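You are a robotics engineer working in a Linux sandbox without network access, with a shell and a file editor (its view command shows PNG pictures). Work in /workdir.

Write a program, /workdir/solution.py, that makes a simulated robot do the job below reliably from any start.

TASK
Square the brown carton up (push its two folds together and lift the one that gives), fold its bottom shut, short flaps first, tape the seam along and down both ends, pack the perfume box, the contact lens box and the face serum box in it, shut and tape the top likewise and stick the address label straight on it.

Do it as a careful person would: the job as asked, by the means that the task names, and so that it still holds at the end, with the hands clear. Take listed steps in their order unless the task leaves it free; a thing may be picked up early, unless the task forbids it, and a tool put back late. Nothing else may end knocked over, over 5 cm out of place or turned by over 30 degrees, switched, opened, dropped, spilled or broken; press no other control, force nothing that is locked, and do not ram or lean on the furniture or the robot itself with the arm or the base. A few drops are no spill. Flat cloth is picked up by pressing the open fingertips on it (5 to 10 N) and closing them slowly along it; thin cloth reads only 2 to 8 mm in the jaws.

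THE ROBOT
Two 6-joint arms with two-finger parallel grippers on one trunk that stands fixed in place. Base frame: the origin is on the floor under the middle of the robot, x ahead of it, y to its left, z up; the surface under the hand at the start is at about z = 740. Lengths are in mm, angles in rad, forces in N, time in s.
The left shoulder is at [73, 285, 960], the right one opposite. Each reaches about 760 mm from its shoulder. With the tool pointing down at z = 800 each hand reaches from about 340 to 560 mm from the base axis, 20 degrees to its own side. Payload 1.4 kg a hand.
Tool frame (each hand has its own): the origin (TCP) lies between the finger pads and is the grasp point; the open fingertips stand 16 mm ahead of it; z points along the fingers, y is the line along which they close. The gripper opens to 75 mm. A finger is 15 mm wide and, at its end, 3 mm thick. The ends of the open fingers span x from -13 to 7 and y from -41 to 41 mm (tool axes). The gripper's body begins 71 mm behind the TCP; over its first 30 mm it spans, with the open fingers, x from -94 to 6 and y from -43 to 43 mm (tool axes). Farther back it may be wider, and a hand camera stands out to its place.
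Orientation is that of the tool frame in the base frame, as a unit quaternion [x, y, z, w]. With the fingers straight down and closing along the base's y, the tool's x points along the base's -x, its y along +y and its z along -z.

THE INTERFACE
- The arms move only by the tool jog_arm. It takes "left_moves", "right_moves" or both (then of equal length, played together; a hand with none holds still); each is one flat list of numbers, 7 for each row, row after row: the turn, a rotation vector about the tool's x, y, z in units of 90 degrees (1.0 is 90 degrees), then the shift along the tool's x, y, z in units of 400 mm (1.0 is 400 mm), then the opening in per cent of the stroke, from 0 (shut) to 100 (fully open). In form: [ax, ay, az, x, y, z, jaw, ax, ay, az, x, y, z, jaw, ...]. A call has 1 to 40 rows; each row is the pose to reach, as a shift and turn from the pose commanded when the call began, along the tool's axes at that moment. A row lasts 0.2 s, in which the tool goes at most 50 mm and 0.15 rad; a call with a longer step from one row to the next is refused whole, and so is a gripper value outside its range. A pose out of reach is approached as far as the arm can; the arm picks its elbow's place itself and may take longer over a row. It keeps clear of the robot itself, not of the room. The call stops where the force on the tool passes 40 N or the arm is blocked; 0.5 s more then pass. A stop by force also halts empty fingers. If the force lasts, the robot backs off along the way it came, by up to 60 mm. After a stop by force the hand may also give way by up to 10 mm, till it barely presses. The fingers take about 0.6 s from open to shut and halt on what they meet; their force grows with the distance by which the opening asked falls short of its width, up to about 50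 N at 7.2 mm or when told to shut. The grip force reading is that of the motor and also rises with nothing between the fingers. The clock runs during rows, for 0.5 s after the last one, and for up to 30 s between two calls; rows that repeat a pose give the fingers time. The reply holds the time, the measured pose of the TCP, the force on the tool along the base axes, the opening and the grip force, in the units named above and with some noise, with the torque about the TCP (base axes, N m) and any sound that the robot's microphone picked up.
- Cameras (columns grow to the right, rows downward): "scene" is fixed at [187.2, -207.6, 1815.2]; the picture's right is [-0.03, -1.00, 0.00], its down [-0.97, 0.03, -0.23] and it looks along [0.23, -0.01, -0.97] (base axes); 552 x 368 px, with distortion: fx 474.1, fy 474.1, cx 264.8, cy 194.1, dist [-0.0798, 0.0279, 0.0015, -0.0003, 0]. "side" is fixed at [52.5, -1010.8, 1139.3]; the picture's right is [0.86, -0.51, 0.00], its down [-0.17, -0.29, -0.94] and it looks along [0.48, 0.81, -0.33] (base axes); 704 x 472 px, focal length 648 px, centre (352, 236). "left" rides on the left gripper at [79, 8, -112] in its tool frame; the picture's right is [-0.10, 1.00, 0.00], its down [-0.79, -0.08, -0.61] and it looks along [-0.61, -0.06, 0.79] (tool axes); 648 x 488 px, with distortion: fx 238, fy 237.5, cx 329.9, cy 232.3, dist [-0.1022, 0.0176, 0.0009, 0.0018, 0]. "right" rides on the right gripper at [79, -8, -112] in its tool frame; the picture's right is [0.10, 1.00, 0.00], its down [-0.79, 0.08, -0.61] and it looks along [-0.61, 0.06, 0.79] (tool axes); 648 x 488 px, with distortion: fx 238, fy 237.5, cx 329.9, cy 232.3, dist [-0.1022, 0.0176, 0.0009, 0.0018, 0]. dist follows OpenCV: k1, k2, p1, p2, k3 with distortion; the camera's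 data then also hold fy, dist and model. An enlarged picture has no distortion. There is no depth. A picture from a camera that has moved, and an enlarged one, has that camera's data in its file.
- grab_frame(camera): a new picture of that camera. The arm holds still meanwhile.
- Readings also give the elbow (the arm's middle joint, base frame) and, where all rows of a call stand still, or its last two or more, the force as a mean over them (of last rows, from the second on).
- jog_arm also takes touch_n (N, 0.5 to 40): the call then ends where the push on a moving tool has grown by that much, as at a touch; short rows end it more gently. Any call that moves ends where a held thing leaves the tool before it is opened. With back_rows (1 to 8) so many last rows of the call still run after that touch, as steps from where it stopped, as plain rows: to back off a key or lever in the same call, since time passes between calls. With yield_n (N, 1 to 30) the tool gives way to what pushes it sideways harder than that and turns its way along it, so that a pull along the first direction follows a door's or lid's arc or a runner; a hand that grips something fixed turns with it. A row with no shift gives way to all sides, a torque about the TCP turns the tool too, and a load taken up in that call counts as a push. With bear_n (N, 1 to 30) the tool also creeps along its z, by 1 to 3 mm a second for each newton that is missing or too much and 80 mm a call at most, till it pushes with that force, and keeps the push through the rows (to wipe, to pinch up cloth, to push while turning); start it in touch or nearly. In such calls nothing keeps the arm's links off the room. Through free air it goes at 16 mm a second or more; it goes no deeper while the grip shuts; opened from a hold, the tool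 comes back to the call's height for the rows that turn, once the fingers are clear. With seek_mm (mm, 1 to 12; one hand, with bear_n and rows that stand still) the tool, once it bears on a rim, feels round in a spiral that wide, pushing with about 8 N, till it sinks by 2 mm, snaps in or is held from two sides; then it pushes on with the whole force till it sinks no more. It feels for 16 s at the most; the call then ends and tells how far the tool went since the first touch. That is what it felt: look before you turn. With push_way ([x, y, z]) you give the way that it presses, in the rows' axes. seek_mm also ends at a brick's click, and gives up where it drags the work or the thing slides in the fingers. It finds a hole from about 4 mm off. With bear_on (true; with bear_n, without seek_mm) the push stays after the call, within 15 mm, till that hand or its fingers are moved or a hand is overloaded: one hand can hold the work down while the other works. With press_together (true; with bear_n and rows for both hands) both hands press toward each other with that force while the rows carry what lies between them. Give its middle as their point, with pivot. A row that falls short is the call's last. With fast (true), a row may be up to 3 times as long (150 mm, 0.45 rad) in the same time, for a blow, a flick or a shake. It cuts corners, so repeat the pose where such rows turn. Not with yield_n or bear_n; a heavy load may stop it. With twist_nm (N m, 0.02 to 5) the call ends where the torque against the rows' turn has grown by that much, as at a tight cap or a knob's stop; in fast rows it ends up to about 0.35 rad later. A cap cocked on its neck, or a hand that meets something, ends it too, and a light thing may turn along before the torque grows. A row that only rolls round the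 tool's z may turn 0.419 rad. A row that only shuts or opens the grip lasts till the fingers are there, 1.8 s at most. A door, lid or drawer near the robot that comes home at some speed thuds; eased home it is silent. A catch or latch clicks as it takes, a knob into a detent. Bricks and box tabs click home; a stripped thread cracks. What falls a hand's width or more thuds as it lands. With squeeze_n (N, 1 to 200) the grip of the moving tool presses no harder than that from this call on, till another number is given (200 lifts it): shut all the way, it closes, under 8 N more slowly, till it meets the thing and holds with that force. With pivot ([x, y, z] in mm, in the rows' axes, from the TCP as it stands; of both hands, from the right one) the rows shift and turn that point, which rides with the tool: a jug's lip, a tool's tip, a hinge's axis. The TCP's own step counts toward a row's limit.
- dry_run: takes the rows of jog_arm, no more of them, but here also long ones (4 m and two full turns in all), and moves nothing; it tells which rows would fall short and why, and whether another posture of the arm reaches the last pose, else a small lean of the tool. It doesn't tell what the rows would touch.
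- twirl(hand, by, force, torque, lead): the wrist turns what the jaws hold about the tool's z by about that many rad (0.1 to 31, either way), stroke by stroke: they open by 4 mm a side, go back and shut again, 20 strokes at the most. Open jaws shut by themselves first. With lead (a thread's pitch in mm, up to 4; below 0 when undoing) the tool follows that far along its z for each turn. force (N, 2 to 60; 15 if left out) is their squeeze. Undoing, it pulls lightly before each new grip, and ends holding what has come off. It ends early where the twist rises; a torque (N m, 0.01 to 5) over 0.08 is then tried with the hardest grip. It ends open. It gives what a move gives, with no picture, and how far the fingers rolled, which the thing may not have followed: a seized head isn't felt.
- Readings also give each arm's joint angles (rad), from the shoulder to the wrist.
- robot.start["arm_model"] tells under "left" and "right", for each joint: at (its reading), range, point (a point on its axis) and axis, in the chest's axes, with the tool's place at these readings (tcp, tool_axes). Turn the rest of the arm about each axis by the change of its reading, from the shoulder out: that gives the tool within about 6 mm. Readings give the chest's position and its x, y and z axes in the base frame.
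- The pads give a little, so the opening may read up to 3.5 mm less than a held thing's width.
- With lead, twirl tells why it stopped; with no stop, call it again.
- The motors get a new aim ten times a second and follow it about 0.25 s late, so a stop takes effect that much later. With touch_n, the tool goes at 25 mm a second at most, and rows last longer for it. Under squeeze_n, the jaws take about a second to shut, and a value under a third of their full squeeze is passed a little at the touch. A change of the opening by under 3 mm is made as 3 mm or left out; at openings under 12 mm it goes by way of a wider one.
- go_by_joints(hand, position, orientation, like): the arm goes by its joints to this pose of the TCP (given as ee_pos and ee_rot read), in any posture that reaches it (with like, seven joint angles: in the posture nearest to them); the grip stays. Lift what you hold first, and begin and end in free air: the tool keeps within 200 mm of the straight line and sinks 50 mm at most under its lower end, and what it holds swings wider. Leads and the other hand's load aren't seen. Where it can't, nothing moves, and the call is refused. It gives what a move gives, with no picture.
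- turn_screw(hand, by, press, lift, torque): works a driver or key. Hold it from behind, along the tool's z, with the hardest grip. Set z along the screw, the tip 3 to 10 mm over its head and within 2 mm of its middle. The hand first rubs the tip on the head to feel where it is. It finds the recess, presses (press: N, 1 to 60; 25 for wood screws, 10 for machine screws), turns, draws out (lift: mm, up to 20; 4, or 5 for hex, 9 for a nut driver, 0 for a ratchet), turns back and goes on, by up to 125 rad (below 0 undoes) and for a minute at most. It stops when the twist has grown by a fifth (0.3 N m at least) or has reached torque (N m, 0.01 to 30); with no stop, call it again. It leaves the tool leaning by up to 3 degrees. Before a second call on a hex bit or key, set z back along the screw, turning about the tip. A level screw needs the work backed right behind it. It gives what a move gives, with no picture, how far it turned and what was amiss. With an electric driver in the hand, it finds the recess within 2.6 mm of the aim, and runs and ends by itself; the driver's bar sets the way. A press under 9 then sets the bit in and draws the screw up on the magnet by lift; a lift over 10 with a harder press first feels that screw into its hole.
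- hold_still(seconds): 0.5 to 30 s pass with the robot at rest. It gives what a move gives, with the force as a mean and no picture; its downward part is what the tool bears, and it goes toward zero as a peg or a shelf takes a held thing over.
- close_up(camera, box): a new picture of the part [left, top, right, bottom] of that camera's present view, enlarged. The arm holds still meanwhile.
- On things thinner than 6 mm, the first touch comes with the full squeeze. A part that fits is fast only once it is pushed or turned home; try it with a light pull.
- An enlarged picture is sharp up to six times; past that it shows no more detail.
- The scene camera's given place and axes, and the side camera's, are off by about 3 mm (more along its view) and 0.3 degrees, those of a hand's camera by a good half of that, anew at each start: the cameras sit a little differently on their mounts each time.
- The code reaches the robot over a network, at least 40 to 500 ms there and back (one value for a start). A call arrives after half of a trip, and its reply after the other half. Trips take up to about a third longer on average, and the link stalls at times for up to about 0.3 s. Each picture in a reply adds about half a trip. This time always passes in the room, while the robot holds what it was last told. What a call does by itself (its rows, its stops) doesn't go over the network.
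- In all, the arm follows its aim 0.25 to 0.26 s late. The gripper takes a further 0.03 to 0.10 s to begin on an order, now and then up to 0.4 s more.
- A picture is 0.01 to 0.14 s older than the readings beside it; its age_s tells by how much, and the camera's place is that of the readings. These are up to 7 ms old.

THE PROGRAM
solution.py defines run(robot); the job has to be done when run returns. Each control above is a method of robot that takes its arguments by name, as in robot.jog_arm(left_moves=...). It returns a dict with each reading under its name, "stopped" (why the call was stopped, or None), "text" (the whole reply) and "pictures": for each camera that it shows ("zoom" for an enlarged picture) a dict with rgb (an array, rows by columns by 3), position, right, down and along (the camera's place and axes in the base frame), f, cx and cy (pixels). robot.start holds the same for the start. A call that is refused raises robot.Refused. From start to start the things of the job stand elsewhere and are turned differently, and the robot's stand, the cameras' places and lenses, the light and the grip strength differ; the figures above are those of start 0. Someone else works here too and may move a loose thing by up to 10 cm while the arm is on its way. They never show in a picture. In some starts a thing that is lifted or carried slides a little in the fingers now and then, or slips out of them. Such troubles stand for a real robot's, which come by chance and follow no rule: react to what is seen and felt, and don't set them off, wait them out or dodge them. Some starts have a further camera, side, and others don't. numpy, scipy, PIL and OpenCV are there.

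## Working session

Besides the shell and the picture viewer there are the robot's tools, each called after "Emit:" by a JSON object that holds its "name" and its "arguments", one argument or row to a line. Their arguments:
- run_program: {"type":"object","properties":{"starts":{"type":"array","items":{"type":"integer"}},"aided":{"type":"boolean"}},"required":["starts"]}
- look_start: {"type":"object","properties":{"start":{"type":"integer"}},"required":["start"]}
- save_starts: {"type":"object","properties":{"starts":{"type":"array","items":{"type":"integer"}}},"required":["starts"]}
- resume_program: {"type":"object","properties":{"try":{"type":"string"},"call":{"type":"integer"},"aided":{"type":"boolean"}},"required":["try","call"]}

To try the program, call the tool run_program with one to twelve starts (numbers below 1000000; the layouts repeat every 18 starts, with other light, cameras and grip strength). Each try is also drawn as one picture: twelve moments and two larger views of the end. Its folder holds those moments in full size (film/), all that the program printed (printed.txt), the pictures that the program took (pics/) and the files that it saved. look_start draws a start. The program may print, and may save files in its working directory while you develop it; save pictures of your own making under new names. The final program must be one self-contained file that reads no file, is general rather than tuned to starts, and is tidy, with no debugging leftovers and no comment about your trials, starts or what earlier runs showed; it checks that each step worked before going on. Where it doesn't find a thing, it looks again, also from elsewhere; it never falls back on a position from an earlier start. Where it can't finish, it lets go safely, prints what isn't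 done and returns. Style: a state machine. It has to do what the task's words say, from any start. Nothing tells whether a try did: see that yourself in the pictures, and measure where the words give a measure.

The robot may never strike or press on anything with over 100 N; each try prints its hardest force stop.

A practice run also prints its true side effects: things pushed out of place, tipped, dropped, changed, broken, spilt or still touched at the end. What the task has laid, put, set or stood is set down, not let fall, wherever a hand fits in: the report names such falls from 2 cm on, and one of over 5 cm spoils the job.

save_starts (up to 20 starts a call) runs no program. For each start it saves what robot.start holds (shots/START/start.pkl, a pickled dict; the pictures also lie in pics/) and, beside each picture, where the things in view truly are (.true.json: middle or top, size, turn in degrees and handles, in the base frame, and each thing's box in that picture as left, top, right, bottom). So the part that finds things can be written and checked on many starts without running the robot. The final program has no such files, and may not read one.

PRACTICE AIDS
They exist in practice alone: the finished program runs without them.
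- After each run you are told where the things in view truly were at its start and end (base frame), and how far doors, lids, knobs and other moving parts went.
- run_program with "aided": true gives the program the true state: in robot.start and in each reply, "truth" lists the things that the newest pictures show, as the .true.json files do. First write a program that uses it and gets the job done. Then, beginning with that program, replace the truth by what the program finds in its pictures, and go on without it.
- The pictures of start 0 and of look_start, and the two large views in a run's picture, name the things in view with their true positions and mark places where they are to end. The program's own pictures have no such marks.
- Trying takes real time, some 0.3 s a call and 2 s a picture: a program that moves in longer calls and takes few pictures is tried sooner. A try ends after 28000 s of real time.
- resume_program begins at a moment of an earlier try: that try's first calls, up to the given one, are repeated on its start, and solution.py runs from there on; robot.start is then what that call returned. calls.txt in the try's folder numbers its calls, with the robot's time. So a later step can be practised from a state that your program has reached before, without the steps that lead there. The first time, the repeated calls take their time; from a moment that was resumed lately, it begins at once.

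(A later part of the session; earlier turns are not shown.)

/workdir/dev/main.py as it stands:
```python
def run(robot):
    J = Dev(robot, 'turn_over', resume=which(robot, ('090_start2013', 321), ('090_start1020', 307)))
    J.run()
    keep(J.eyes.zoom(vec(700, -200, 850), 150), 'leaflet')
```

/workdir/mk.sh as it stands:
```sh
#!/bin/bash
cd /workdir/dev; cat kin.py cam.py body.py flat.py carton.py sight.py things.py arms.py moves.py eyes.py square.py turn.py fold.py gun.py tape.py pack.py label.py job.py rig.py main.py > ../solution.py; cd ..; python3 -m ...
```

```bash
cd /workdir && cat dev/job.py
```

```text
# ---------------------------------------------------------------- the job

# Where the carton may stand for each kind of work, as (x, y, yaw), the likelier places first.
FLAT_PLACES = choices((380, 350, 410, 320, 440), (-183, -210, -155, -240, -125, -275), (8, 0, 16))
SHORT_PLACES = choices((380, 360, 400, 340, 420, 320), (-140, -120, -160, -100, -185), (-8, -13, -3, 4))
LONG_PLACES = choices((380, 400, 360, 420, 340), (-200, -170, -230, -260, -290), (-8, -2, -13, 5))
TAPING_PLACES = choices((385, 365, 405, 345, 425, 445, 325, 465), (-140, -170, -110, -200, -80, -235), (43, 48, 38))
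LYING_PLACES = choices((420, 395, 445, 370, 470, 345), (-140, -110, -175, -210, -80, -245), (0, 12, -12, -25))
PACKING_PLACES = choices((370, 350, 390, 330, 410, 310), (-80, -55, -110, -30), (-30, -38, -22, -46))
LABEL_PLACES = choices((380, 350, 410, 320), (-150, -260, 20, -300), (28, 15, 5, 42, -10))
SPOTS = choices((170, 215, 260, 143, 305, 238, 350), (330, 280, 385, 235, 440, 495, 360), (0, 30, -30, 60, 90, -60))
LOOKOUTS = ((LEFT, (380, 170)), (RIGHT, (420, -450)), (RIGHT, (400, -180)), (LEFT, (400, -20)))
WORK_LEFT, GUN_LEFT, TRIES, STRIPS = 90.0, -475.0, 6, 4


def best(candidates, spare, enough=2.0):
    """The first candidate with enough room, else the one with most, and that room. The demand eases as the search goes on."""
    top = None, -np.inf
    for n, candidate in enumerate(candidates):
        value = spare(candidate)
        if value > top[1]:
            top = candidate, value
        if top[1] >= enough - min(0.08 * n, 4):
            break
    return top


def least(*spares):
    """The least of some rooms, which are worked out only as long as there is hope."""
    value = np.inf
    for spare in spares:
        value = min(value, spare())
        if value < -8:
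            break
    return value


def offset(A, B):
    """How far a thing of the carton's size moves between two poses."""
    return np.dot(apart(A, B), (1, 150))


def near(K):
    """Places round the one that the carton has."""
    return choices(K.middle[0] + vec(0, -20, 20, -40, 40), K.middle[1] + vec(0, 30, -30, 60), K.yaw + vec(0, -10, 10, -20))


class Job:
    """The state machine. Each state looks at the work, does one step if that is needed, and returns the next state."""

    def __init__(self, robot):
        self.robot, self.arms = robot, Arms(robot)
        self.eyes = Eyes(robot, self.arms)
        self.K = self.G = self.L = self.edges = None
        self.beyond = [block(900, -210, 0, (500, 540, 400))]
        self.uncalibrated, self.goods, self.inside, self.taped = list(HANDS), {}, [], {}
        self.gun_home = self.gun_taken = self.grip = self.good_held = self.label_held = None
        self.labelled, self.tidied, self.counts = False, False, Counter()

    def run(self):
        state = self.find_flat
        while state:
            try:
                state = state()
            except (Trouble, self.robot.Refused) as trouble:
                state = self.recover(state, trouble)
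        print(f"Not done: {self.undone()}." if self.undone() else "The carton is packed, taped and labelled.")

    def attempt(self, what, tries=TRIES):
        """Counts a try, and tells how many went before it."""
        self.counts[what] += 1
        if self.counts[what] > tries:
            raise Spent(f"I didn't manage to {what}")
        return self.counts[what] - 1

    # -------- knowing where things are

    def around(self, *but):
        """What hands and carton keep clear of."""
        if self.edges is None:
            return self.beyond + [block(500, 0, 0, (700, 1600, 80))]
        things = dict(self.goods, gun=gun_box(self.G), feeder=feeder_box(self.L), label=(self.L, vec(*LABEL_HALF, 3)))
        return self.beyond + [box for name, box in things.items() if name not in but]

    def everything(self, *but):
        return self.around(*but) + (self.K.panels() if self.K else [])

    def park(self):
        """Takes both hands out of the scene camera's way, the one with the shorter way first if it can."""
        arms, away = self.arms, [h for h in HANDS if apart(self.arms.aim(h), PARK[h])[0] > 30]
        away.sort(key=lambda h: apart(arms.aim(h), PARK[h])[0])
        for hand in away[:-1]:
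            with suppress(Trouble):
                arms.travel(hand, PARK[hand], self.everything(), guarded=False)
                away.remove(hand)
        for hand in away[::-1]:
            arms.travel(hand, PARK[hand], self.everything(), guarded=False)

    def views(self):
        """Pictures to search in: the scene camera's, then the hand cameras' from several places."""
        self.park()
        yield self.eyes.look("scene")
        for hand, (x, y) in LOOKOUTS:
            with suppress(Trouble):
                self.eyes.go_looking(hand, vec(x, y, TABLE), -Z, (330, 280), self.everything())
                view = self.eyes.look(hand)
                self.park()
                yield view

    def find(self, what, guess):
        for view in self.views():
            found = guess(view)
            if found is not None:
                return view, found
        raise Trouble(f"I can't find the {what}")

    def see_flat(self):
        view, C = self.find("flat carton", guess_flat)
        C, share = fit_flat(self.eyes.closer(view, apply(C, (75, 0, 10)), 190), C)
        if share < 0.4:
            raise Trouble("the flat carton's edges aren't clear")
        self.K = opened(C)
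        self.eyes.note_backdrop(self.K)
        note("flat", C[:2, 3], self.K.yaw, share)

    def see_gun(self):
        view, G = self.find("tape gun", guess_gun)
        fitted, share = fit_gun(self.eyes.closer(view, apply(G, (0, 0, 30)), 160), G)
        self.G = fitted if share > 0.3 else G

    def see_label(self):
        view, L = self.find("address label", guess_label)
        fitted, share = fit_fed_label(self.eyes.closer(view, L[:3, 3], 90), L)
        self.L = fitted if share > 0.4 else L

    def see_good(self, name):
        view, box = self.find(name, lambda view: guess_good(view, name))
        fitted, share = fit_good(self.eyes.closer(view, box[0][:3, 3], 90), name, box)
        self.goods[name] = fitted if share > 0.4 else box

    def see(self, skew=0, flaps=0):
        """Finds the opened carton again; its skew and its upper flaps may be off by about so many degrees."""
        def fit(M):
            return fit_carton(sight, M, (15, 15, 6, skew, *(flaps * (M.flaps[M.upper] < 80 * DEG) * (not M.lying))))

        self.park()
        K = self.K
        for wide in (False, False, True, False, True):
            sight = self.eyes.sight(K.middle + 30 * Z)
            before, (K, _) = K, max(map(fit, rough_cartons(sight, self.K) if wide else [K]), key=lambda found: found[1])
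            N = unfolded(sight, K)
            K = K if N is K else fit(N)[0]
            note("seen", describe(K), sight.agreement(K))
            if sight.agreement(K) > 0.7 and apart(K.T, before.T)[0] < 40:
                self.K = K
                return sight
        raise Trouble("I can't make out how the carton stands")

    def guard(self):
        if displaced(self.eyes.sight(self.K.middle + 30 * Z), self.K):
            raise Trouble("the carton has been moved")

    # -------- choosing and reaching places

    def overhang(self, K):
        return self.edges[0] - min(T[0, 3] - np.abs(T[0, :3]) @ half for T, half in K.panels())

    def stands(self, K):
        """Whether the carton is on the table, but for its flaps or a corner, and clear of the other things."""
        allowed = 60 if K.lying else 50 if abs(K.yaw) > 30 else 25 if K.upper == LID else -8
        return self.overhang(K) < allowed and carton_room(K, self.around()) > 10

    def place(self, K, places, *spares, enough=2.0):
        """The carton at the place that has most room by all these measures, and that room."""
        candidates = sorted(filter(self.stands, (K.moved(*place) for place in places)), key=lambda N: not N.lying and self.overhang(N) > 25)
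        N, room = best(candidates, lambda N: least(*[partial(spare, N) for spare in spares]), enough)
        note("place", N and describe(N), room)
        if N is None:
            raise Trouble("no room for the carton")
        return N, room

    def carrier(self):
        """How the standing carton is moved, and the room for that: by a flap while it is empty and one is upright."""
        by_flap = not self.inside and self.K.flaps[self.K.upper][self.K.facing(-self.K.far)] < 20 * DEG
        return (carry_by_flap, flap_spare) if by_flap else (carry, carry_spare)

    def bring(self, places, spare):
        """Moves the standing carton to one of the places, unless it has room enough where it is."""
        if spare(self.K) < 0:
            goal, room = self.place(self.K, places, spare, lambda N: self.carrier()[1](self.arms, N, N, self.around()))
            self.carry_to(goal, lambda K: spare(K) >= min(room - 2, 0))

    def carry_to(self, goal, there):
        """Takes the standing carton toward the goal, in several goes if need be, till it is as good as there."""
        arms, boxes = self.arms, self.around()
        for _ in range(5):
            K, (move, way_spare) = self.K, self.carrier()
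            if there(K) or offset(K.T, goal.T) < 8:
                return
            (x, y, _), (dx, dy, _), turn = goal.middle, K.middle - goal.middle, K.yaw - goal.yaw
            stages = choices(x + vec(0, -20, dx / 2, -40, dx), y + vec(0, dy / 2, dy), goal.yaw + vec(0, turn / 2, turn))
            stages = [goal] + [N for N in (K.moved(*stage) for stage in stages[1:])
                               if offset(N.T, K.T) > 25 and self.stands(N)]
            N, _ = best(stages, lambda N: least(lambda: way_spare(arms, K, N, boxes),
                                                lambda: max(way_spare(arms, N, goal, boxes), -3) + 1), 0)
            move(arms, K, N, boxes)
            self.K = N
            self.see(10 * (not self.taped), 8)
        raise Trouble("the carton didn't get to its place")

    def stand(self, places, spare):
        """Stands the lying carton up: at one of the places if a hand can take it there, else about where it lies."""
        arms, K, boxes = self.arms, self.K, self.around()
        reach = partial(flap_spare, arms, K, boxes=boxes)
        N, _ = self.place(tumbled(K), places, reach, spare)
        if reach(N) < -2:
            N, _ = self.place(tumbled(K), near(K), reach)
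        carry_by_flap(arms, K, N, boxes)
        self.K = N
        self.see(10 * (not self.taped), 10)

    def ready_gun(self):
        """Turns the gun so that it can be taken for taping, and moves it out of the carton's way."""
        for _ in range(4):
            if gun_spare(self.arms, self.G, self.everything("gun")) >= 0 and self.G[1, 3] < GUN_LEFT + 15:
                return
            astray = self.gun_taken is not None and offset(self.G, self.gun_taken) > 40
            self.shove(self.gun_taken if astray else self.better_for_gun())
        raise Trouble("the tape gun didn't come to lie well")

    def better_for_gun(self):
        arms, G, boxes = self.arms, self.G, self.everything("gun")
        moves = choices((0, -25, -50, 25, -80), (0, -25, -50, 30, 60, 100), (0, 10, 18, 26, 34, 42, 50, -15, -35))
        goals = [slid(G, (dx, min(0, GUN_LEFT - G[1, 3]) + dy, turn * DEG + 1e-9)) for dx, dy, turn in moves]
        goal, room = best((M for M in goals if M[0, 3] > self.edges[0] + 80 and M[1, 3] < GUN_LEFT + 5), lambda M: least(
            lambda: gun_spare(arms, M, boxes) - 4,
            lambda: min(clearance(carried(inv(blend(G, M, s)), GUN_BALLS), boxes) for s in (0.5, 1)) - 6,
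            lambda: shove_posture(arms, G, M, boxes).spare - 2))
        if goal is None:
            raise Trouble("no room for the tape gun")
        note("gun goal", difference(G, goal)[2] / DEG, goal[:2, 3] - G[:2, 3], room)
        return goal

    def shove(self, goal):
        """Moves the gun to the goal, or as far toward it as one grip allows."""
        arms, G, boxes = self.arms, self.G, self.everything("gun")
        self.G, _ = best([blend(G, goal, s) for s in (1, 0.75, 0.5, 0.3)], lambda M: shove_posture(arms, G, M, boxes).spare, 0.5)
        lay = shove_gun(arms, self.eyes, G, self.G, boxes)
        self.gun_home = lay if self.gun_home is None else self.gun_home
        self.see_gun()

    def put_aside(self, name):
        """Moves a box to a free spot left of the work, where the hand can take it again."""
        arms, (B, half), boxes = self.arms, self.goods[name], self.everything(name)
        along = np.array([(x * half[0], 0, 0, half[1]) for x in np.linspace(-1, 1, 5)])
        spots = [block(x, y, (yaw + end) * DEG + 1e-9, 2 * half)[0] for y, x, yaw in SPOTS for end in (0, 180)]

        def free(view, bare, S):
            ground = face(S, -half[0] - 8, half[0] + 8, -half[1] - 8, half[1] + 8, -half[2])
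            return (ground[:, 1].min() > WORK_LEFT + 20 and np.prod(shows(view, bare, ground)) > 0.9
                    and clearance(carried(inv(S), along), boxes) > 22)

        def spare(hand, grips, S):
            return least(lambda: good_posture(arms, [S], half, boxes).spare - 4,
                         lambda: good_posture(arms, [B, S], half, boxes, hand, grips).spare - 1)

        ways = [(min(good_posture(arms, [B], half, boxes, hand, grips).spare, 6), hand, grips)
                for grips, hand in product((LEVEL_GRIP, ROLLED_GRIP), HANDS)]
        ways = sorted((way for way in ways if way[0] >= 0), key=lambda way: -way[0])
        for view in islice(self.views(), 2):
            open_spots = list(filter(partial(free, view, bare_table(view)), spots))
            for _, hand, grips in ways:
                S, room = best(open_spots, partial(spare, hand, grips))
                note("aside", name, hand, grips[0], S is not None and S[:2, 3], room)
                if room >= -1:
                    self.take(name, hand, good_posture(arms, [B, S], half, boxes, hand, grips))
                    self.goods[name] = S, half
                    return self.set_down()
        raise Trouble(f"no room to move the {name}")

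    def take(self, name, hand, posture):
        at = need(posture, f"take the {name}")
        self.good_held = name, hand, at
        with trying(self.arms, hand, at):
            self.goods[name] = pick(self.arms, self.eyes, hand, name, self.goods[name], at, self.everything(name))

    def set_down(self):
        name, hand, at = self.good_held
        set_aside(self.arms, hand, at, *self.goods[name], self.everything(name))
        self.good_held = None

    # -------- the states

    def find_flat(self):
        self.attempt("find the carton")
        self.see_flat()
        far = max(T[0, 3] + np.abs(T[0, :3]) @ half for T, half in self.K.panels())
        self.beyond = [block(max(far + 10, 600) + 250, -210, 0, (500, 540, 400))]
        return self.calibrate

    def calibrate(self):
        """Finds each arm's offsets from its camera's pictures of the flat carton."""
        if not self.uncalibrated:
            return self.survey
        arms, eyes, hand = self.arms, self.eyes, self.uncalibrated[0]
        self.attempt(f"calibrate the {hand} arm", 4)
        C, sights, arms.fix[hand] = flat_frame(self.K), [], np.zeros(9)
        for T in eyes.viewpoints(hand, apply(C, (75, 0, 10)), self.around()):
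            with suppress(Trouble):
                arms.travel(hand, T, self.around())
                view = eyes.look(hand)
                seen, share, normal = fit_camera(view, C)
                if share > 0.3:
                    sights.append((view.raw, seen, normal))
                    misfits = eyes.calibrate(hand, sights)
        self.see_flat()
        far, turn = apart(C, flat_frame(self.K))
        note("calibrated", hand, len(sights), sights and misfits, far)
        if far < 3 and turn < DEG and len(sights) >= 4 and np.sort(misfits)[3] < 8:
            self.uncalibrated.remove(hand)
        return self.calibrate

    def survey(self):
        self.attempt("find all things")
        self.see_gun()
        self.see_label()
        for name in GOODS:
            self.see_good(name)
        self.edges = table_edges(self.eyes.look("scene"))
        self.arms.guard = self.guard
        return self.clear_table

    def clear_table(self):
        """Moves the boxes and the gun out of the carton's way."""
        for name, (B, half) in self.goods.items():
            if B[1, 3] - np.abs(B[1, :3]) @ half < WORK_LEFT:
                self.attempt(f"move the {name} aside")
                self.put_aside(name)
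                self.see_good(name)
                return self.clear_table
        self.ready_gun()
        return self.lay_ready

    def lay_ready(self):
        """Slides the flat carton to where it can be squared and stood up."""
        self.see_flat()
        arms, K, boxes = self.arms, self.K, self.around()

        def standing_spare(N):
            squared = opened(flat_frame(N), 85)
            return flap_spare(arms, squared, tumbled(squared), boxes)

        spares = lambda N: squaring_spare(arms, N, boxes), standing_spare
        here = least(*[partial(spare, K) for spare in spares])
        if here >= 0 or self.counts["slide the carton"] >= 2 and here >= -4:
            return self.square
        self.attempt("slide the carton")
        N, _ = self.place(K, FLAT_PLACES, *spares, lambda N: sliding_spare(arms, K, N, boxes) + 5, enough=7)
        slide(arms, K, N, boxes)
        self.K = N
        return self.lay_ready

    def square(self):
        self.attempt("square the carton")
        Squarer(self.arms, self.K, self.around()).square()
        self.K = opened(flat_frame(self.K), 85)
        self.see(skew=20)
        return self.stand_up

    def stand_up(self):
        if not self.K.lying:
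            return self.fold_shorts
        self.attempt("stand the carton up")
        self.stand(SHORT_PLACES, lambda N: shorts_spare(self.arms, N, self.around()))
        return self.stand_up

    def fold_shorts(self):
        arms, boxes = self.arms, self.around()
        for hand in (RIGHT, LEFT):
            K = self.K
            if K.flaps[K.upper][K.facing(SIDE[hand] * K.left)] < 60 * DEG:
                failures = self.attempt(f"fold the {hand} short flap of the {END_NAMES[K.upper]}")
                self.bring(SHORT_PLACES, lambda N: shorts_spare(arms, N, boxes) + 3)
                fold_shorts(arms, self.K, hand, boxes, failures)
                self.K.skew = np.pi / 2
                self.see(6 * (not self.taped), 10)
                return self.fold_shorts
        return self.fold_longs

    def fold_longs(self):
        arms, boxes = self.arms, self.around()
        for side, name in ((-1, "near"), (1, "far")):
            K = self.K
            if K.flaps[K.upper][K.facing(side * K.far)] < HALF_SHUT * DEG:
                self.attempt(f"fold the {name} long flap of the {END_NAMES[K.upper]}", 4)
                self.bring(LONG_PLACES, lambda N: longs_spare(arms, N, boxes))
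                fold_long(arms, self.K, self.K.facing(side * self.K.far), boxes)
                self.see(4 * (not self.taped), 10)
                return self.fold_longs
        return self.tape

    def tape(self):
        arms, end = self.arms, self.K.upper
        self.attempt(f"tape the {END_NAMES[end]}", 9)
        self.K.flaps[end][::2] = np.minimum(self.K.flaps[end][::2], (GABLE + 10) * DEG)
        self.bring(TAPING_PLACES, lambda N: taping_spare(arms, N, self.around("gun")))
        self.see_gun()
        self.ready_gun()
        self.grip = TAPING_GRIP
        self.G, self.grip = take_gun(arms, self.eyes, self.G, self.everything("gun"))
        self.gun_taken, self.gun_home = self.G, self.G if self.gun_home is None else self.gun_home
        if slid_in_hand(self.grip):
            raise Trouble("the tape gun has slid in the fingers")
        self.K.skew = np.pi / 2
        taper = Taper(arms, self.eyes, self.K, self.grip, self.around("gun"))
        try:
            taper.lay()
        finally:
            self.grip = taper.grip
        self.counts["strips", end] += 1
        return self.check_tape

    def return_gun(self):
        put_gun(self.arms, self.eyes, self.G, self.grip, self.everything("gun"))
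        self.grip = None

    def check_tape(self):
        self.attempt("see the tape", 16)
        if self.grip is not None:
            self.return_gun()
        view = self.see().view
        arms, K = self.arms, self.K
        shares = [seam_taped(view, K)]
        for hand in HANDS:
            with suppress(Trouble):
                shares.append(tail_taped(arms, self.eyes, K, hand, self.everything()))
        note("tape", *shares)
        if min(shares) < 0.7 and self.counts["strips", K.upper] < STRIPS:
            print(f"The tape on the {END_NAMES[K.upper]} isn't whole; I lay another strip.")
            return self.tape
        self.taped[K.upper] = min(shares) >= 0.7
        return self.turn_over if K.upper == BOTTOM else self.peel_label

    def turn_over(self):
        """Lays the carton on a long wall, and stands it on its bottom by a lid flap."""
        arms, K, boxes = self.arms, self.K, self.around()
        if K.upper == LID and not K.lying:
            return self.pack
        tries = self.attempt("turn the carton over", 8)
        if K.lying:
            self.stand(PACKING_PLACES, lambda N: packing_spare(arms, N, boxes))
            return self.turn_over

        def spare(M, N):
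            return least(lambda: carry_spare(arms, M, N, boxes), lambda: flap_spare(arms, N, tumbled(N), boxes))

        N, room = self.place(tumbled(K), LYING_PLACES + near(K), partial(spare, K))
        if room < -1 and tries < 3:
            N, _ = self.place(tumbled(K), LYING_PLACES, lambda N: spare(K.moved(*N.middle[:2], N.yaw), N))
            self.carry_to(K.moved(*N.middle[:2], N.yaw), lambda M: spare(M, N) >= -1)
        else:
            carry(arms, K, N, boxes)
            self.K = N
            self.see()
        return self.turn_over

    def pack(self):
        arms = self.arms
        name = next((name for name in GOODS if name not in self.inside), None)
        self.see(flaps=8)
        if name is None:
            return self.fold_shorts
        failures = self.attempt(f"pack the {name}", 7)
        self.bring(PACKING_PLACES, lambda N: packing_spare(arms, N, self.around()))
        if failures > 0 and len(self.inside) == 2 or failures > 1 and self.inside:
            make_room(arms, self.K, self.around())
        self.see_good(name)
        B, half = self.goods[name]
        posture = good_posture(arms, [B], half, self.everything(name))
        if posture.spare < 2:
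            self.put_aside(name)
            return self.pack
        self.take(name, LEFT, posture)
        put_in(arms, self.K, self.goods[name][1], LANES[len(self.inside)], self.around(name), failures > 3)
        self.good_held = None
        self.look_inside()
        return self.pack

    def look_inside(self):
        """Notes the boxes that the left hand's camera sees in the carton."""
        self.arms.grip(LEFT, 48, squeeze_n=200)
        self.arms.travel(LEFT, in_carton(self.K, MIDDLE_LANE, OVER_CARTON), self.everything(), keep=10, guarded=False)
        for name in packed(self.eyes.look(LEFT), self.K):
            if name not in self.inside:
                self.inside.append(name)
                del self.goods[name]
        note("inside", self.inside)

    def peel_label(self):
        arms = self.arms
        failures = self.attempt("peel the label off")
        self.see_label()
        L, boxes = self.L, self.around("feeder", "label")

        def spare(hand, N):
            return labelling_spare(arms, L, N, hand, boxes)

        self.bring(LABEL_PLACES, lambda N: best(HANDS, lambda hand: spare(hand, N))[1])
        hand, _ = best(HANDS, lambda hand: spare(hand, self.K), 0)
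        at = need(label_posture(arms, L, self.K, hand, boxes), "take the label", -2)
        peel(arms, self.eyes, hand, at, L, self.everything("label"), min(failures, 3))
        self.label_held = hand, at
        return self.stick_label

    def stick_label(self):
        self.attempt("stick the label on", 3)
        hand, at = self.label_held
        lay_label(self.arms, hand, at, self.K, self.around("label"))
        self.label_held = None
        self.see()
        slant = label_slant(self.eyes.zoom(self.K.middle + HALF[1] * Z, 120), self.K, hand)
        note("slant", slant)
        if slant is None:
            return self.peel_label
        self.labelled = slant < 8
        return self.tidy

    def tidy(self):
        """Puts the gun back as it lay, and takes the hands away."""
        self.attempt("put the tape gun back")
        self.see_gun()
        far, turn = apart(self.G, self.gun_home)
        if far > 20 or turn > 12 * DEG:
            self.shove(self.gun_home)
            return self.tidy
        self.park()
        self.tidied = True
        return None

    # -------- trouble

    def let_go(self, anywhere):
        """Puts down what the hands hold, but for the label, and draws them back."""
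        arms = self.arms
        for hand in HANDS:
            if anywhere and arms.load[hand] is not None and arms.gap(hand) > 15:
                with suppress(Trouble):
                    arms.lower(hand, [shifted(arms.aim(hand), -down * Z) for down in range(10, 300, 10)])
                arms.load[hand] = None
        if self.grip is not None and arms.load[RIGHT] is not None:
            arms.back_off(LEFT)
            arms.back_off(RIGHT, Z)
            self.return_gun()
        if self.good_held and arms.load[self.good_held[1]] is not None and arms.gap(self.good_held[1]) > 15:
            self.set_down()
        self.grip = self.good_held = None
        for hand in HANDS:
            if not self.label_held or self.label_held[0] != hand:
                arms.load[hand] = None
                if arms.gap(hand) > 0.6:
                    arms.grip(hand, max(arms.gap(hand) + 12, 30), squeeze_n=200)
                arms.back_off(hand)
        self.park()

    def recover(self, state, trouble):
        """Lets go, looks at everything anew, and tells which state to go on with."""
        print(f"{state.__name__}: {trouble}")
        note("TROUBLE", state.__name__, trouble)
        for anywhere in (False, False, True, True):
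            with suppress(Trouble, self.robot.Refused):
                self.let_go(anywhere)
                if isinstance(trouble, Spent) or self.counts["trouble"] > 20:
                    break
                self.counts["trouble"] += 1
                return self.look_anew(state)
        return None

    def look_anew(self, state):
        if self.edges is None:
            return self.find_flat
        if state in (self.clear_table, self.lay_ready, self.square):
            state = self.clear_table
            self.see_flat()
        else:
            self.see(8 * (not self.taped), 25)
        if state == self.pack:
            with suppress(Trouble):
                self.look_inside()
        with suppress(Trouble):
            self.see_gun()
        for name in list(self.goods):
            self.see_good(name)
        return state

    def undone(self):
        steps = [("taping the bottom", self.taped.get(BOTTOM)), *[(f"packing the {name}", name in self.inside) for name in GOODS],
                 ("taping the top", self.taped.get(LID)), ("the label", self.labelled), ("putting the tape gun back", self.tidied)]
        return ", ".join(step for step, done in steps if not done)


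def run(robot):
    Job(robot).run()
```

```bash
cd /workdir && printf 'def run(robot):\n    Dev(robot).run()\n' > dev/main.py && ./mk.sh && tail -5 solution.py && cat dev/rig.py
```

```text
def which(robot,*cands):
    def t(run,n): return next(float(l.split()[1]) for l in open(f'/workdir/runs/{run}/calls.txt') if l.split()[0]==str(n))
    return min(cands,key=lambda c:abs(t(*c)-robot.start['time']))
def run(robot):
    Dev(robot).run()

# ---- development only
import pickle, time, os, glob, sys, types, traceback
np.set_printoptions(precision=1,suppress=True,linewidth=200)
_m=types.ModuleType("sol");sys.modules["sol"]=_m
for _c in(View,Carton): setattr(_m,_c.__name__,_c);_c.__module__="sol"
_log=open('log.txt','w')
def log(*a): print(*a,file=_log,flush=True)
def note(*a): log('  .',*[round(float(x),2 if abs(x)<1.01 else 1) if isinstance(x,(float,np.floating)) else np.array(x) if isinstance(x,tuple) else x for x in a])
class Spy:
    def __init__(s,r): s.r=r;s.n=0;s.start=r.start;s.truth=r.start.get('truth',[]);s.Refused=r.Refused;s.t=0
    def __getattr__(s,k):
        def f(**kw):
            s.n+=1
            r=getattr(s.r,k)(**kw)
            if r.get('truth'): s.truth=r['truth']
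            s.t=r.get('time',s.t)
            if k in('jog_arm','hold_still','go_by_joints'):
                for l in r['text'].split('\n'):
                    if l.strip() and not l.startswith(('hardest press','stops so far','left_','right_','time','chest','left joints','right joints')): log(f'  .{l[7:]}' if l.startswith('heard') else f'   TEXT[{s.n}] {l[:200]}')
            return r
        return f
_k=[0]
def keep(view,name):
    _k[0]+=1
    im=(view.rgb if hasattr(view,'rgb') else view)[:,:,::-1].copy();cv2.putText(im,f'{_k[0]} {name}',(5,22),0,.7,(0,255,255),2)
    cv2.imwrite(f'v{_k[0]:03d}_{name}.png',im)
def describe(K): return f"{K.middle[0]:.0f} {K.middle[1]:.0f} {'L' if K.lying else 'SU'[K.upper==LID]} yaw {K.yaw:.0f} skew {K.skew/DEG:.0f} {np.round(K.flaps[K.upper]/DEG).astype(int)}"
def drawn(v,K):
    im=v.rgb.copy()
    for T,half in K.panels()[4:]:
        for p in v.project(apply(T,RIM[::3]*half)): cv2.circle(im,(int(p[0]+.5),int(p[1]+.5)),1,(0,255,0),-1)
    return im
STATES='find_flat calibrate survey clear_table lay_ready square stand_up fold_shorts fold_longs tape check_tape turn_over pack peel_label stick_label tidy'.split()
class Dev(Job):
    def __init__(s,robot,stop=None,resume=None):
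        s.stop,s.first=stop,'find_flat'
        if not resume:
            super().__init__(Spy(robot));s.side=View(robot.start['pictures']['side']) if 'side' in robot.start['pictures'] else None;return
        d=pickle.load(open(glob.glob(f'/workdir/runs/{resume[0]}/*_{resume[1]}.ck')[0],'rb'));r=Spy(robot);r.n=d['n']
        s.__dict__.update(d['j']);g=d['j'].get('gun_places',0);g!=0 and s.__dict__.update(gun_home=g[0] if g else None,gun_taken=None);s.robot=r;s.stop,s.first=stop,d['state'];s.taped=dict.fromkeys(s.taped,True)
        s.arms=Arms.__new__(Arms);s.arms.__dict__.update(d['a']);s.arms.__dict__.setdefault('failures',Counter());s.arms.robot=r;s.arms.guard=s.guard if s.edges is not None else None
        s.eyes=Eyes.__new__(Eyes);s.eyes.__dict__.update(d['e']);s.eyes.__dict__.setdefault('backdrop',np.zeros(s.eyes.lens['scene'].size[::-1],np.float32));s.eyes.white=s.eyes.white['scene'] if isinstance(s.eyes.white,dict) else s.eyes.white;s.eyes.robot=r;s.eyes.arms=s.arms
    def ck(s,name):
        cut=lambda o:{k:v for k,v in o.__dict__.items() if k not in('robot','arms','eyes','guard')}
        if not s.label_held: pickle.dump(dict(a=cut(s.arms),e=cut(s.eyes),j=cut(s),n=s.robot.n,state=name),open(f'{name}_{s.robot.n}.ck','wb'))
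    def run(s):
        state=getattr(s,s.first);n=-1
        while state:
            name=state.__name__
            if s.robot.n!=n: s.ck(name);log(f'{name} n={s.robot.n} t={s.robot.t:.0f} cpu={time.process_time():.0f}')
            n=s.robot.n
            if name==s.stop: s.ck(name);return
            try: state=state()
            except (Trouble,s.robot.Refused) as t:
                log('!!',name,t,[f.name for f in traceback.extract_tb(t.__traceback__)][2:],s.robot.n);s.counts['shots']+=1;s.counts['shots']<3 and s.shot('trouble');state=None if s.stop else s.recover(state,t)
        log('END',s.robot.t,s.undone());s.shot('end')
    def let_go(s,*a):
        try: super().let_go(*a)
        except Exception as t: log('!! let_go',t,[f.name for f in traceback.extract_tb(t.__traceback__)][2:],s.robot.n);raise
    def look_anew(s,state):
        try: return super().look_anew(state)
        except Exception as t: log('!! look_anew',t,[f.name for f in traceback.extract_tb(t.__traceback__)][2:],s.robot.n);raise
    def shot(s,tag):
        p=s.K.middle if s.K else vec(400,-100,760);keep(s.eyes.zoom(p,260),tag)
        if s.side:
            c=s.side.project(p);k=200*s.side.f[0]/np.linalg.norm(s.side.T[:3,3]-p);w,h=s.side.size
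            keep(s.robot.close_up(camera='side',box=[int(x) for x in(max(0,c[0]-k*1.5),max(0,c[1]-k),min(w,c[0]+k*1.5),min(h,c[1]+k))])['pictures']['zoom']['rgb'],tag)
    def see(s,*a,**k):
        S=super().see(*a,**k);keep(drawn(S.view,s.K),'see');pickle.dump(((S.view.rgb,S.view.f,S.view.c,S.view.T,S.view.white),s.K),open(f'see{_k[0]:03d}.pkl','wb'))
        T={t['name'].replace('brown carton','c'):t for t in s.robot.truth}
        if T: log('    true',' '.join(sorted(f"{''.join(w[0] for w in k.split()[1:3])}={t['now']:.0f}" for k,t in T.items() if 'now' in t)))
        return S
SNAP=None
def film(J,cams=('scene',)):
    global SNAP
    def f(hand,tag,M=None):
        a=J.arms;note(tag,a.at(hand)[:3,3],'miss',a.miss(hand),'F',a.force(hand),a.gap(hand))
        for c in cams: keep(J.eyes.zoom(J.K.middle,230) if c=='scene' else J.eyes.look(hand if c=='own' else c),tag)
        if M: versus(J,M)
    SNAP=f;return J
def versus(J,M):
    N=('front','right','back','left');names=['brown carton']+[f'brown carton {n} wall' for n in N[1:]]+[f'brown carton {n} {w} flap' for w in('bottom','top') for n in N]
    T={t['name']:t for t in J.robot.truth}
    log('     ',*[f"{''.join(w[0] for w in k.split()[2:4]) or 'fw'}{np.round(np.array(T[k]['centre'])-b[0][:3,3]).astype(int)}" for b,k in zip(M.panels(),names) if k in T])
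def which(robot,*cands):
    def t(run,n): return next(float(l.split()[1]) for l in open(f'/workdir/runs/{run}/calls.txt') if l.split()[0]==str(n))
    return min(cands,key=lambda c:abs(t(*c)-robot.start['time']))
```

Emit:
{"name": "run_program", "arguments": {
  "starts": [3006,3007,3009,3010,3011,3012,3015,3017,3018,3019,3021,3023]
}}

```text
start 3006: the program ran to its end; ended at 413 s after 304 calls; force stops 0; side effects: none; picture: runs/095_start3006/film.png
truly, at the start (base frame, mm): brown carton middle [452.0, -280.0, 742.0], turned -75.0 degrees; perfume box middle [316.0, 31.0, 758.0], turned -53.0 degrees; brown carton inside top [409.0, -292.0, 818.0], turned -75.0 degrees; contact lens box middle [225.0, -165.0, 753.0], turned 95.0 degrees; face serum box middle [253.0, 154.0, 757.0], turned -68.0 degrees; address label middle [507.0, -85.0, 815.0], turned -71.0 degrees; brown carton front bottom flap middle [366.0, -304.0, 742.0], turned to 0.1 degrees (shut 90.0, open 0.0); brown carton left bottom flap middle [362.0, -274.0, 748.0], turned to 0.0 degrees (shut 90.0, open 0.0); brown carton back bottom flap middle [405.0, -448.0, 751.0], turned to 0.0 degrees (shut 90.0, open 0.0); brown carton right bottom flap middle [417.0, -476.0, 744.0], turned to -0.0 degrees (shut 90.0, open 0.0); brown carton left wall middle [444.0, -251.0, 748.0], turned to 2.0 degrees (shut 90.0, open 0.0); brown carton back wall middle [491.0, -425.0, 751.0], turned to 178.0 degrees (shut 90.0, open 0.0); label feeder middle [539.0, -74.0, 777.0], turned -71.0 degrees; brown carton left top flap middle [526.0, -229.0, 748.0], turned to 0.0 degrees (shut 90.0, open 0.0); brown carton front top flap middle [537.0, -257.0, 742.0], turned to 0.0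 degrees (shut 90.0, open 0.0); brown carton back top flap middle [577.0, -402.0, 751.0], turned to -0.1 degrees (shut 90.0, open 0.0)
truly, at the end (base frame, mm): perfume box middle [327.0, 264.0, 758.0], turned 2.0 degrees; brown carton inside top [279.0, -193.0, 818.0], turned -92.0 degrees; contact lens box middle [380.0, 173.0, 753.0], turned 0.0 degrees; face serum box middle [253.0, 154.0, 757.0], turned -68.0 degrees; address label middle [507.0, -85.0, 815.0], turned -71.0 degrees; brown carton right bottom flap middle [232.0, -372.0, 744.0], turned to -0.0 degrees (shut 90.0, open 0.0); brown carton back bottom flap middle [230.0, -342.0, 751.0], turned to 0.0 degrees (shut 90.0, open 0.0); brown carton right wall middle [317.0, -375.0, 744.0], turned to 2.0 degrees (shut 90.0, open 0.0); red tape gun middle [435.0, -651.0, 769.0], turned 20.0 degrees; brown carton back wall middle [318.0, -345.0, 751.0], turned to 178.0 degrees (shut 90.0, open 0.0); folded pyjama top middle [370.0, 847.0, 771.0], turned -89.0 degrees; folded pyjama top middle [362.0, 850.0, 750.0], turned -91.0 degrees; brown carton right top flap middle [402.0, -378.0, 744.0], turned to -0.0 degrees (shut 90.0, open 0.0); brown carton back top flap middle [407.0, -348.0, 751.0], turned to -0.1 degrees (shut 90.0, open 0.0)
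truly, parts that move: brown carton front bottom flap turns from 90 (shut) to 0 (open) degrees: 0.1 at the start, 0.1 to 0.1 on the way, 0.1 at the end; brown carton left bottom flap turns from 90 (shut) to 0 (open) degrees: 0 at the start, 0 to 0 on the way, 0 at the end; brown carton back bottom flap turns from 90 (shut) to 0 (open) degrees: 0 at the start, 0 to 0 on the way, 0 at the end; brown carton right bottom flap turns from 90 (shut) to 0 (open) degrees: -0 at the start, -0 to -0 on the way, -0 at the end; brown carton left wall turns from 90 (shut) to 0 (open) degrees: 2 at the start, 2 to 2 on the way, 2 at the end; brown carton back wall turns from 90 (shut) to 0 (open) degrees: 178 at the start, 178 to 178 on the way, 178 at the end; brown carton left top flap turns from 90 (shut) to 0 (open) degrees: 0 at the start, 0 to 0 on the way, -0 at the end; brown carton front top flap turns from 90 (shut) to 0 (open) degrees: 0 at the start, 0 to 0.2 on the way, 0.2 at the end
lay_ready: I didn't manage to slide the carton

start 3007: the program ran to its end; ended at 1940 s after 1055 calls; force stops 0; side effects: none; picture: runs/095_start3007/film.png
truly, at the start (base frame, mm): brown carton middle [529.0, -151.0, 742.0], turned -72.0 degrees; perfume box middle [381.0, 36.0, 758.0], turned -178.0 degrees; brown carton inside top [486.0, -165.0, 818.0], turned -72.0 degrees; contact lens box middle [420.0, 220.0, 753.0], turned 142.0 degrees; face serum box middle [490.0, 38.0, 757.0], turned 33.0 degrees; address label middle [618.0, 68.0, 815.0], turned -68.0 degrees; brown carton left bottom flap middle [439.0, -149.0, 748.0], turned to 0.0 degrees (shut 90.0, open 0.0); brown carton front bottom flap middle [444.0, -179.0, 742.0], turned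 to 0.0 degrees (shut 90.0, open 0.0); brown carton left wall middle [520.0, -123.0, 748.0], turned to 2.0 degrees (shut 90.0, open 0.0); brown carton back bottom flap middle [490.0, -321.0, 751.0], turned to 0.0 degrees (shut 90.0, open 0.0); brown carton right bottom flap middle [503.0, -349.0, 744.0], turned to -0.0 degrees (shut 90.0, open 0.0); brown carton back wall middle [575.0, -294.0, 751.0], turned to 178.0 degrees (shut 90.0, open 0.0); brown carton left top flap middle [601.0, -97.0, 748.0], turned to 0.0 degrees (shut 90.0, open 0.0); brown carton front top flap middle [613.0, -124.0, 742.0], turned to 0.0 degrees (shut 90.0, open 0.0)
truly, at the end (base frame, mm): brown carton middle [481.0, -91.0, 792.0], turned -47.0 degrees; perfume box middle [428.0, -135.0, 765.0], turned -50.0 degrees; brown carton inside top [425.0, -143.0, 748.0], turned -47.0 degrees; contact lens box middle [384.0, -177.0, 760.0], turned -47.0 degrees; face serum box middle [467.0, -105.0, 764.0], turned -47.0 degrees; address label middle [402.0, -165.0, 845.0], turned -138.0 degrees
truly, parts that move: brown carton left bottom flap turns from 90 (shut) to 0 (open) degrees: 0 at the start, 0 to 141 on the way, 89.7 at the end; brown carton front bottom flap turns from 90 (shut) to 0 (open) degrees: 0 at the start, -25.3 to 90.3 on the way, 90 at the end; brown carton left wall turns from 90 (shut) to 0 (open) degrees: 2 at the start, 2 to 135 on the way, 89.3 at the end; brown carton back bottom flap turns from 90 (shut) to 0 (open) degrees: 0 at the start, -20.6 to 90.3 on the way, 90 at the end; brown carton right bottom flap turns from 90 (shut) to 0 (open) degrees: -0 at the start, -0 to 144.1 on the way, 89.7 at the end; brown carton back wall turns from 90 (shut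) to 0 (open) degrees: 178 at the start, 45 to 178 on the way, 90.7 at the end; brown carton left top flap turns from 90 (shut) to 0 (open) degrees: 0 at the start, -1.5 to 142.9 on the way, 89.9 at the end; brown carton front top flap turns from 90 (shut) to 0 (open) degrees: 0 at the start, -29.6 to 90.3 on the way, 90.2 at the end
pack: the boxes in the carton leave no room

start 3009: the program ran to its end; ended at 2154 s after 1089 calls; force stops 0; side effects: none; picture: runs/095_start3009/film.png
truly, at the start (base frame, mm): brown carton middle [489.0, -87.0, 742.0], turned -63.0 degrees; perfume box middle [468.0, 170.0, 758.0], turned 47.0 degrees; brown carton inside top [449.0, -108.0, 818.0], turned -63.0 degrees; contact lens box middle [400.0, 319.0, 753.0], turned -66.0 degrees; face serum box middle [590.0, 282.0, 757.0], turned 6.0 degrees; address label middle [602.0, 121.0, 815.0], turned -67.0 degrees; brown carton left bottom flap middle [400.0, -100.0, 748.0], turned to 0.0 degrees (shut 90.0, open 0.0); brown carton front bottom flap middle [410.0, -128.0, 742.0], turned to 0.0 degrees (shut 90.0, open 0.0); brown carton left wall middle [475.0, -61.0, 748.0], turned to 2.0 degrees (shut 90.0, open 0.0); brown carton back bottom flap middle [479.0, -261.0, 751.0], turned to 0.0 degrees (shut 90.0, open 0.0); brown carton right bottom flap middle [496.0, -286.0, 744.0], turned to -0.0 degrees (shut 90.0, open 0.0); brown carton left top flap middle [550.0, -22.0, 748.0], turned to 0.0 degrees (shut 90.0, open 0.0); brown carton back wall middle [558.0, -220.0, 751.0], turned to 178.0 degrees (shut 90.0, open 0.0); brown carton front top flap middle [568.0, -47.0, 742.0], turned to 0.0 degrees (shut 90.0, open 0.0); brown carton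 right wall middle [572.0, -247.0, 744.0], turned to 2.0 degrees (shut 90.0, open 0.0); brown carton back top flap middle [637.0, -180.0, 751.0], turned to 0.0 degrees (shut 90.0, open 0.0)
truly, at the end (base frame, mm): brown carton middle [437.0, -80.0, 792.0], turned -41.0 degrees; perfume box middle [398.0, -142.0, 765.0], turned -42.0 degrees; brown carton inside top [386.0, -138.0, 748.0], turned -41.0 degrees; contact lens box middle [354.0, -179.0, 760.0], turned 137.0 degrees; face serum box middle [433.0, -105.0, 764.0], turned -40.0 degrees; address label middle [368.0, -174.0, 845.0], turned -132.0 degrees
truly, parts that move: brown carton left bottom flap turns from 90 (shut) to 0 (open) degrees: 0 at the start, 0 to 135.7 on the way, 89.7 at the end; brown carton front bottom flap turns from 90 (shut) to 0 (open) degrees: 0 at the start, -25.5 to 90.3 on the way, 90 at the end; brown carton left wall turns from 90 (shut) to 0 (open) degrees: 2 at the start, 2 to 135 on the way, 89.4 at the end; brown carton back bottom flap turns from 90 (shut) to 0 (open) degrees: 0 at the start, -24.1 to 90.3 on the way, 90 at the end; brown carton right bottom flap turns from 90 (shut) to 0 (open) degrees: -0 at the start, -0 to 149.3 on the way, 89.7 at the end; brown carton left top flap turns from 90 (shut) to 0 (open) degrees: 0 at the start, -0.3 to 137.2 on the way, 89.9 at the end; brown carton back wall turns from 90 (shut) to 0 (open) degrees: 178 at the start, 45 to 178 on the way, 90.6 at the end; brown carton front top flap turns from 90 (shut) to 0 (open) degrees: 0 at the start, -28.7 to 90.3 on the way, 90.2 at the end
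The tape on the top isn't whole; I lay another strip.
peel_label: stopped in row 1 (left hand): the held thing left the tool

start 3010: the program ran to its end; ended at 2302 s after 1115 calls; force stops 1, the hardest at 40 N; side effects: none; picture: runs/095_start3010/film.png
truly, at the start (base frame, mm): brown carton middle [400.0, -65.0, 742.0], turned -90.0 degrees; perfume box middle [291.0, 92.0, 758.0], turned -92.0 degrees; brown carton inside top [355.0, -65.0, 818.0], turned -90.0 degrees; contact lens box middle [376.0, 371.0, 753.0], turned 158.0 degrees; face serum box middle [350.0, 230.0, 757.0], turned 111.0 degrees; address label middle [498.0, 150.0, 815.0], turned -90.0 degrees; brown carton left bottom flap middle [315.0, -35.0, 748.0], turned to 0.0 degrees (shut 90.0, open 0.0); brown carton front bottom flap middle [311.0, -65.0, 742.0], turned to 0.0 degrees (shut 90.0, open 0.0); brown carton left wall middle [400.0, -35.0, 748.0], turned to 2.0 degrees (shut 90.0, open 0.0); label feeder middle [531.0, 150.0, 777.0], turned -90.0 degrees; brown carton back bottom flap middle [311.0, -215.0, 751.0], turned to 0.0 degrees (shut 90.0, open 0.0); brown carton right bottom flap middle [315.0, -245.0, 744.0], turned to -0.0 degrees (shut 90.0, open 0.0); brown carton back wall middle [400.0, -215.0, 751.0], turned to 178.0 degrees (shut 90.0, open 0.0); brown carton left top flap middle [485.0, -35.0, 748.0], turned to 0.0 degrees (shut 90.0, open 0.0); brown carton front top flap middle [489.0, -65.0, 742.0], turned to 0.0 degrees (shut 90.0, open 0.0); brown carton right wall middle [400.0, -245.0, 744.0], turned to 2.0 degrees (shut 90.0, open 0.0)
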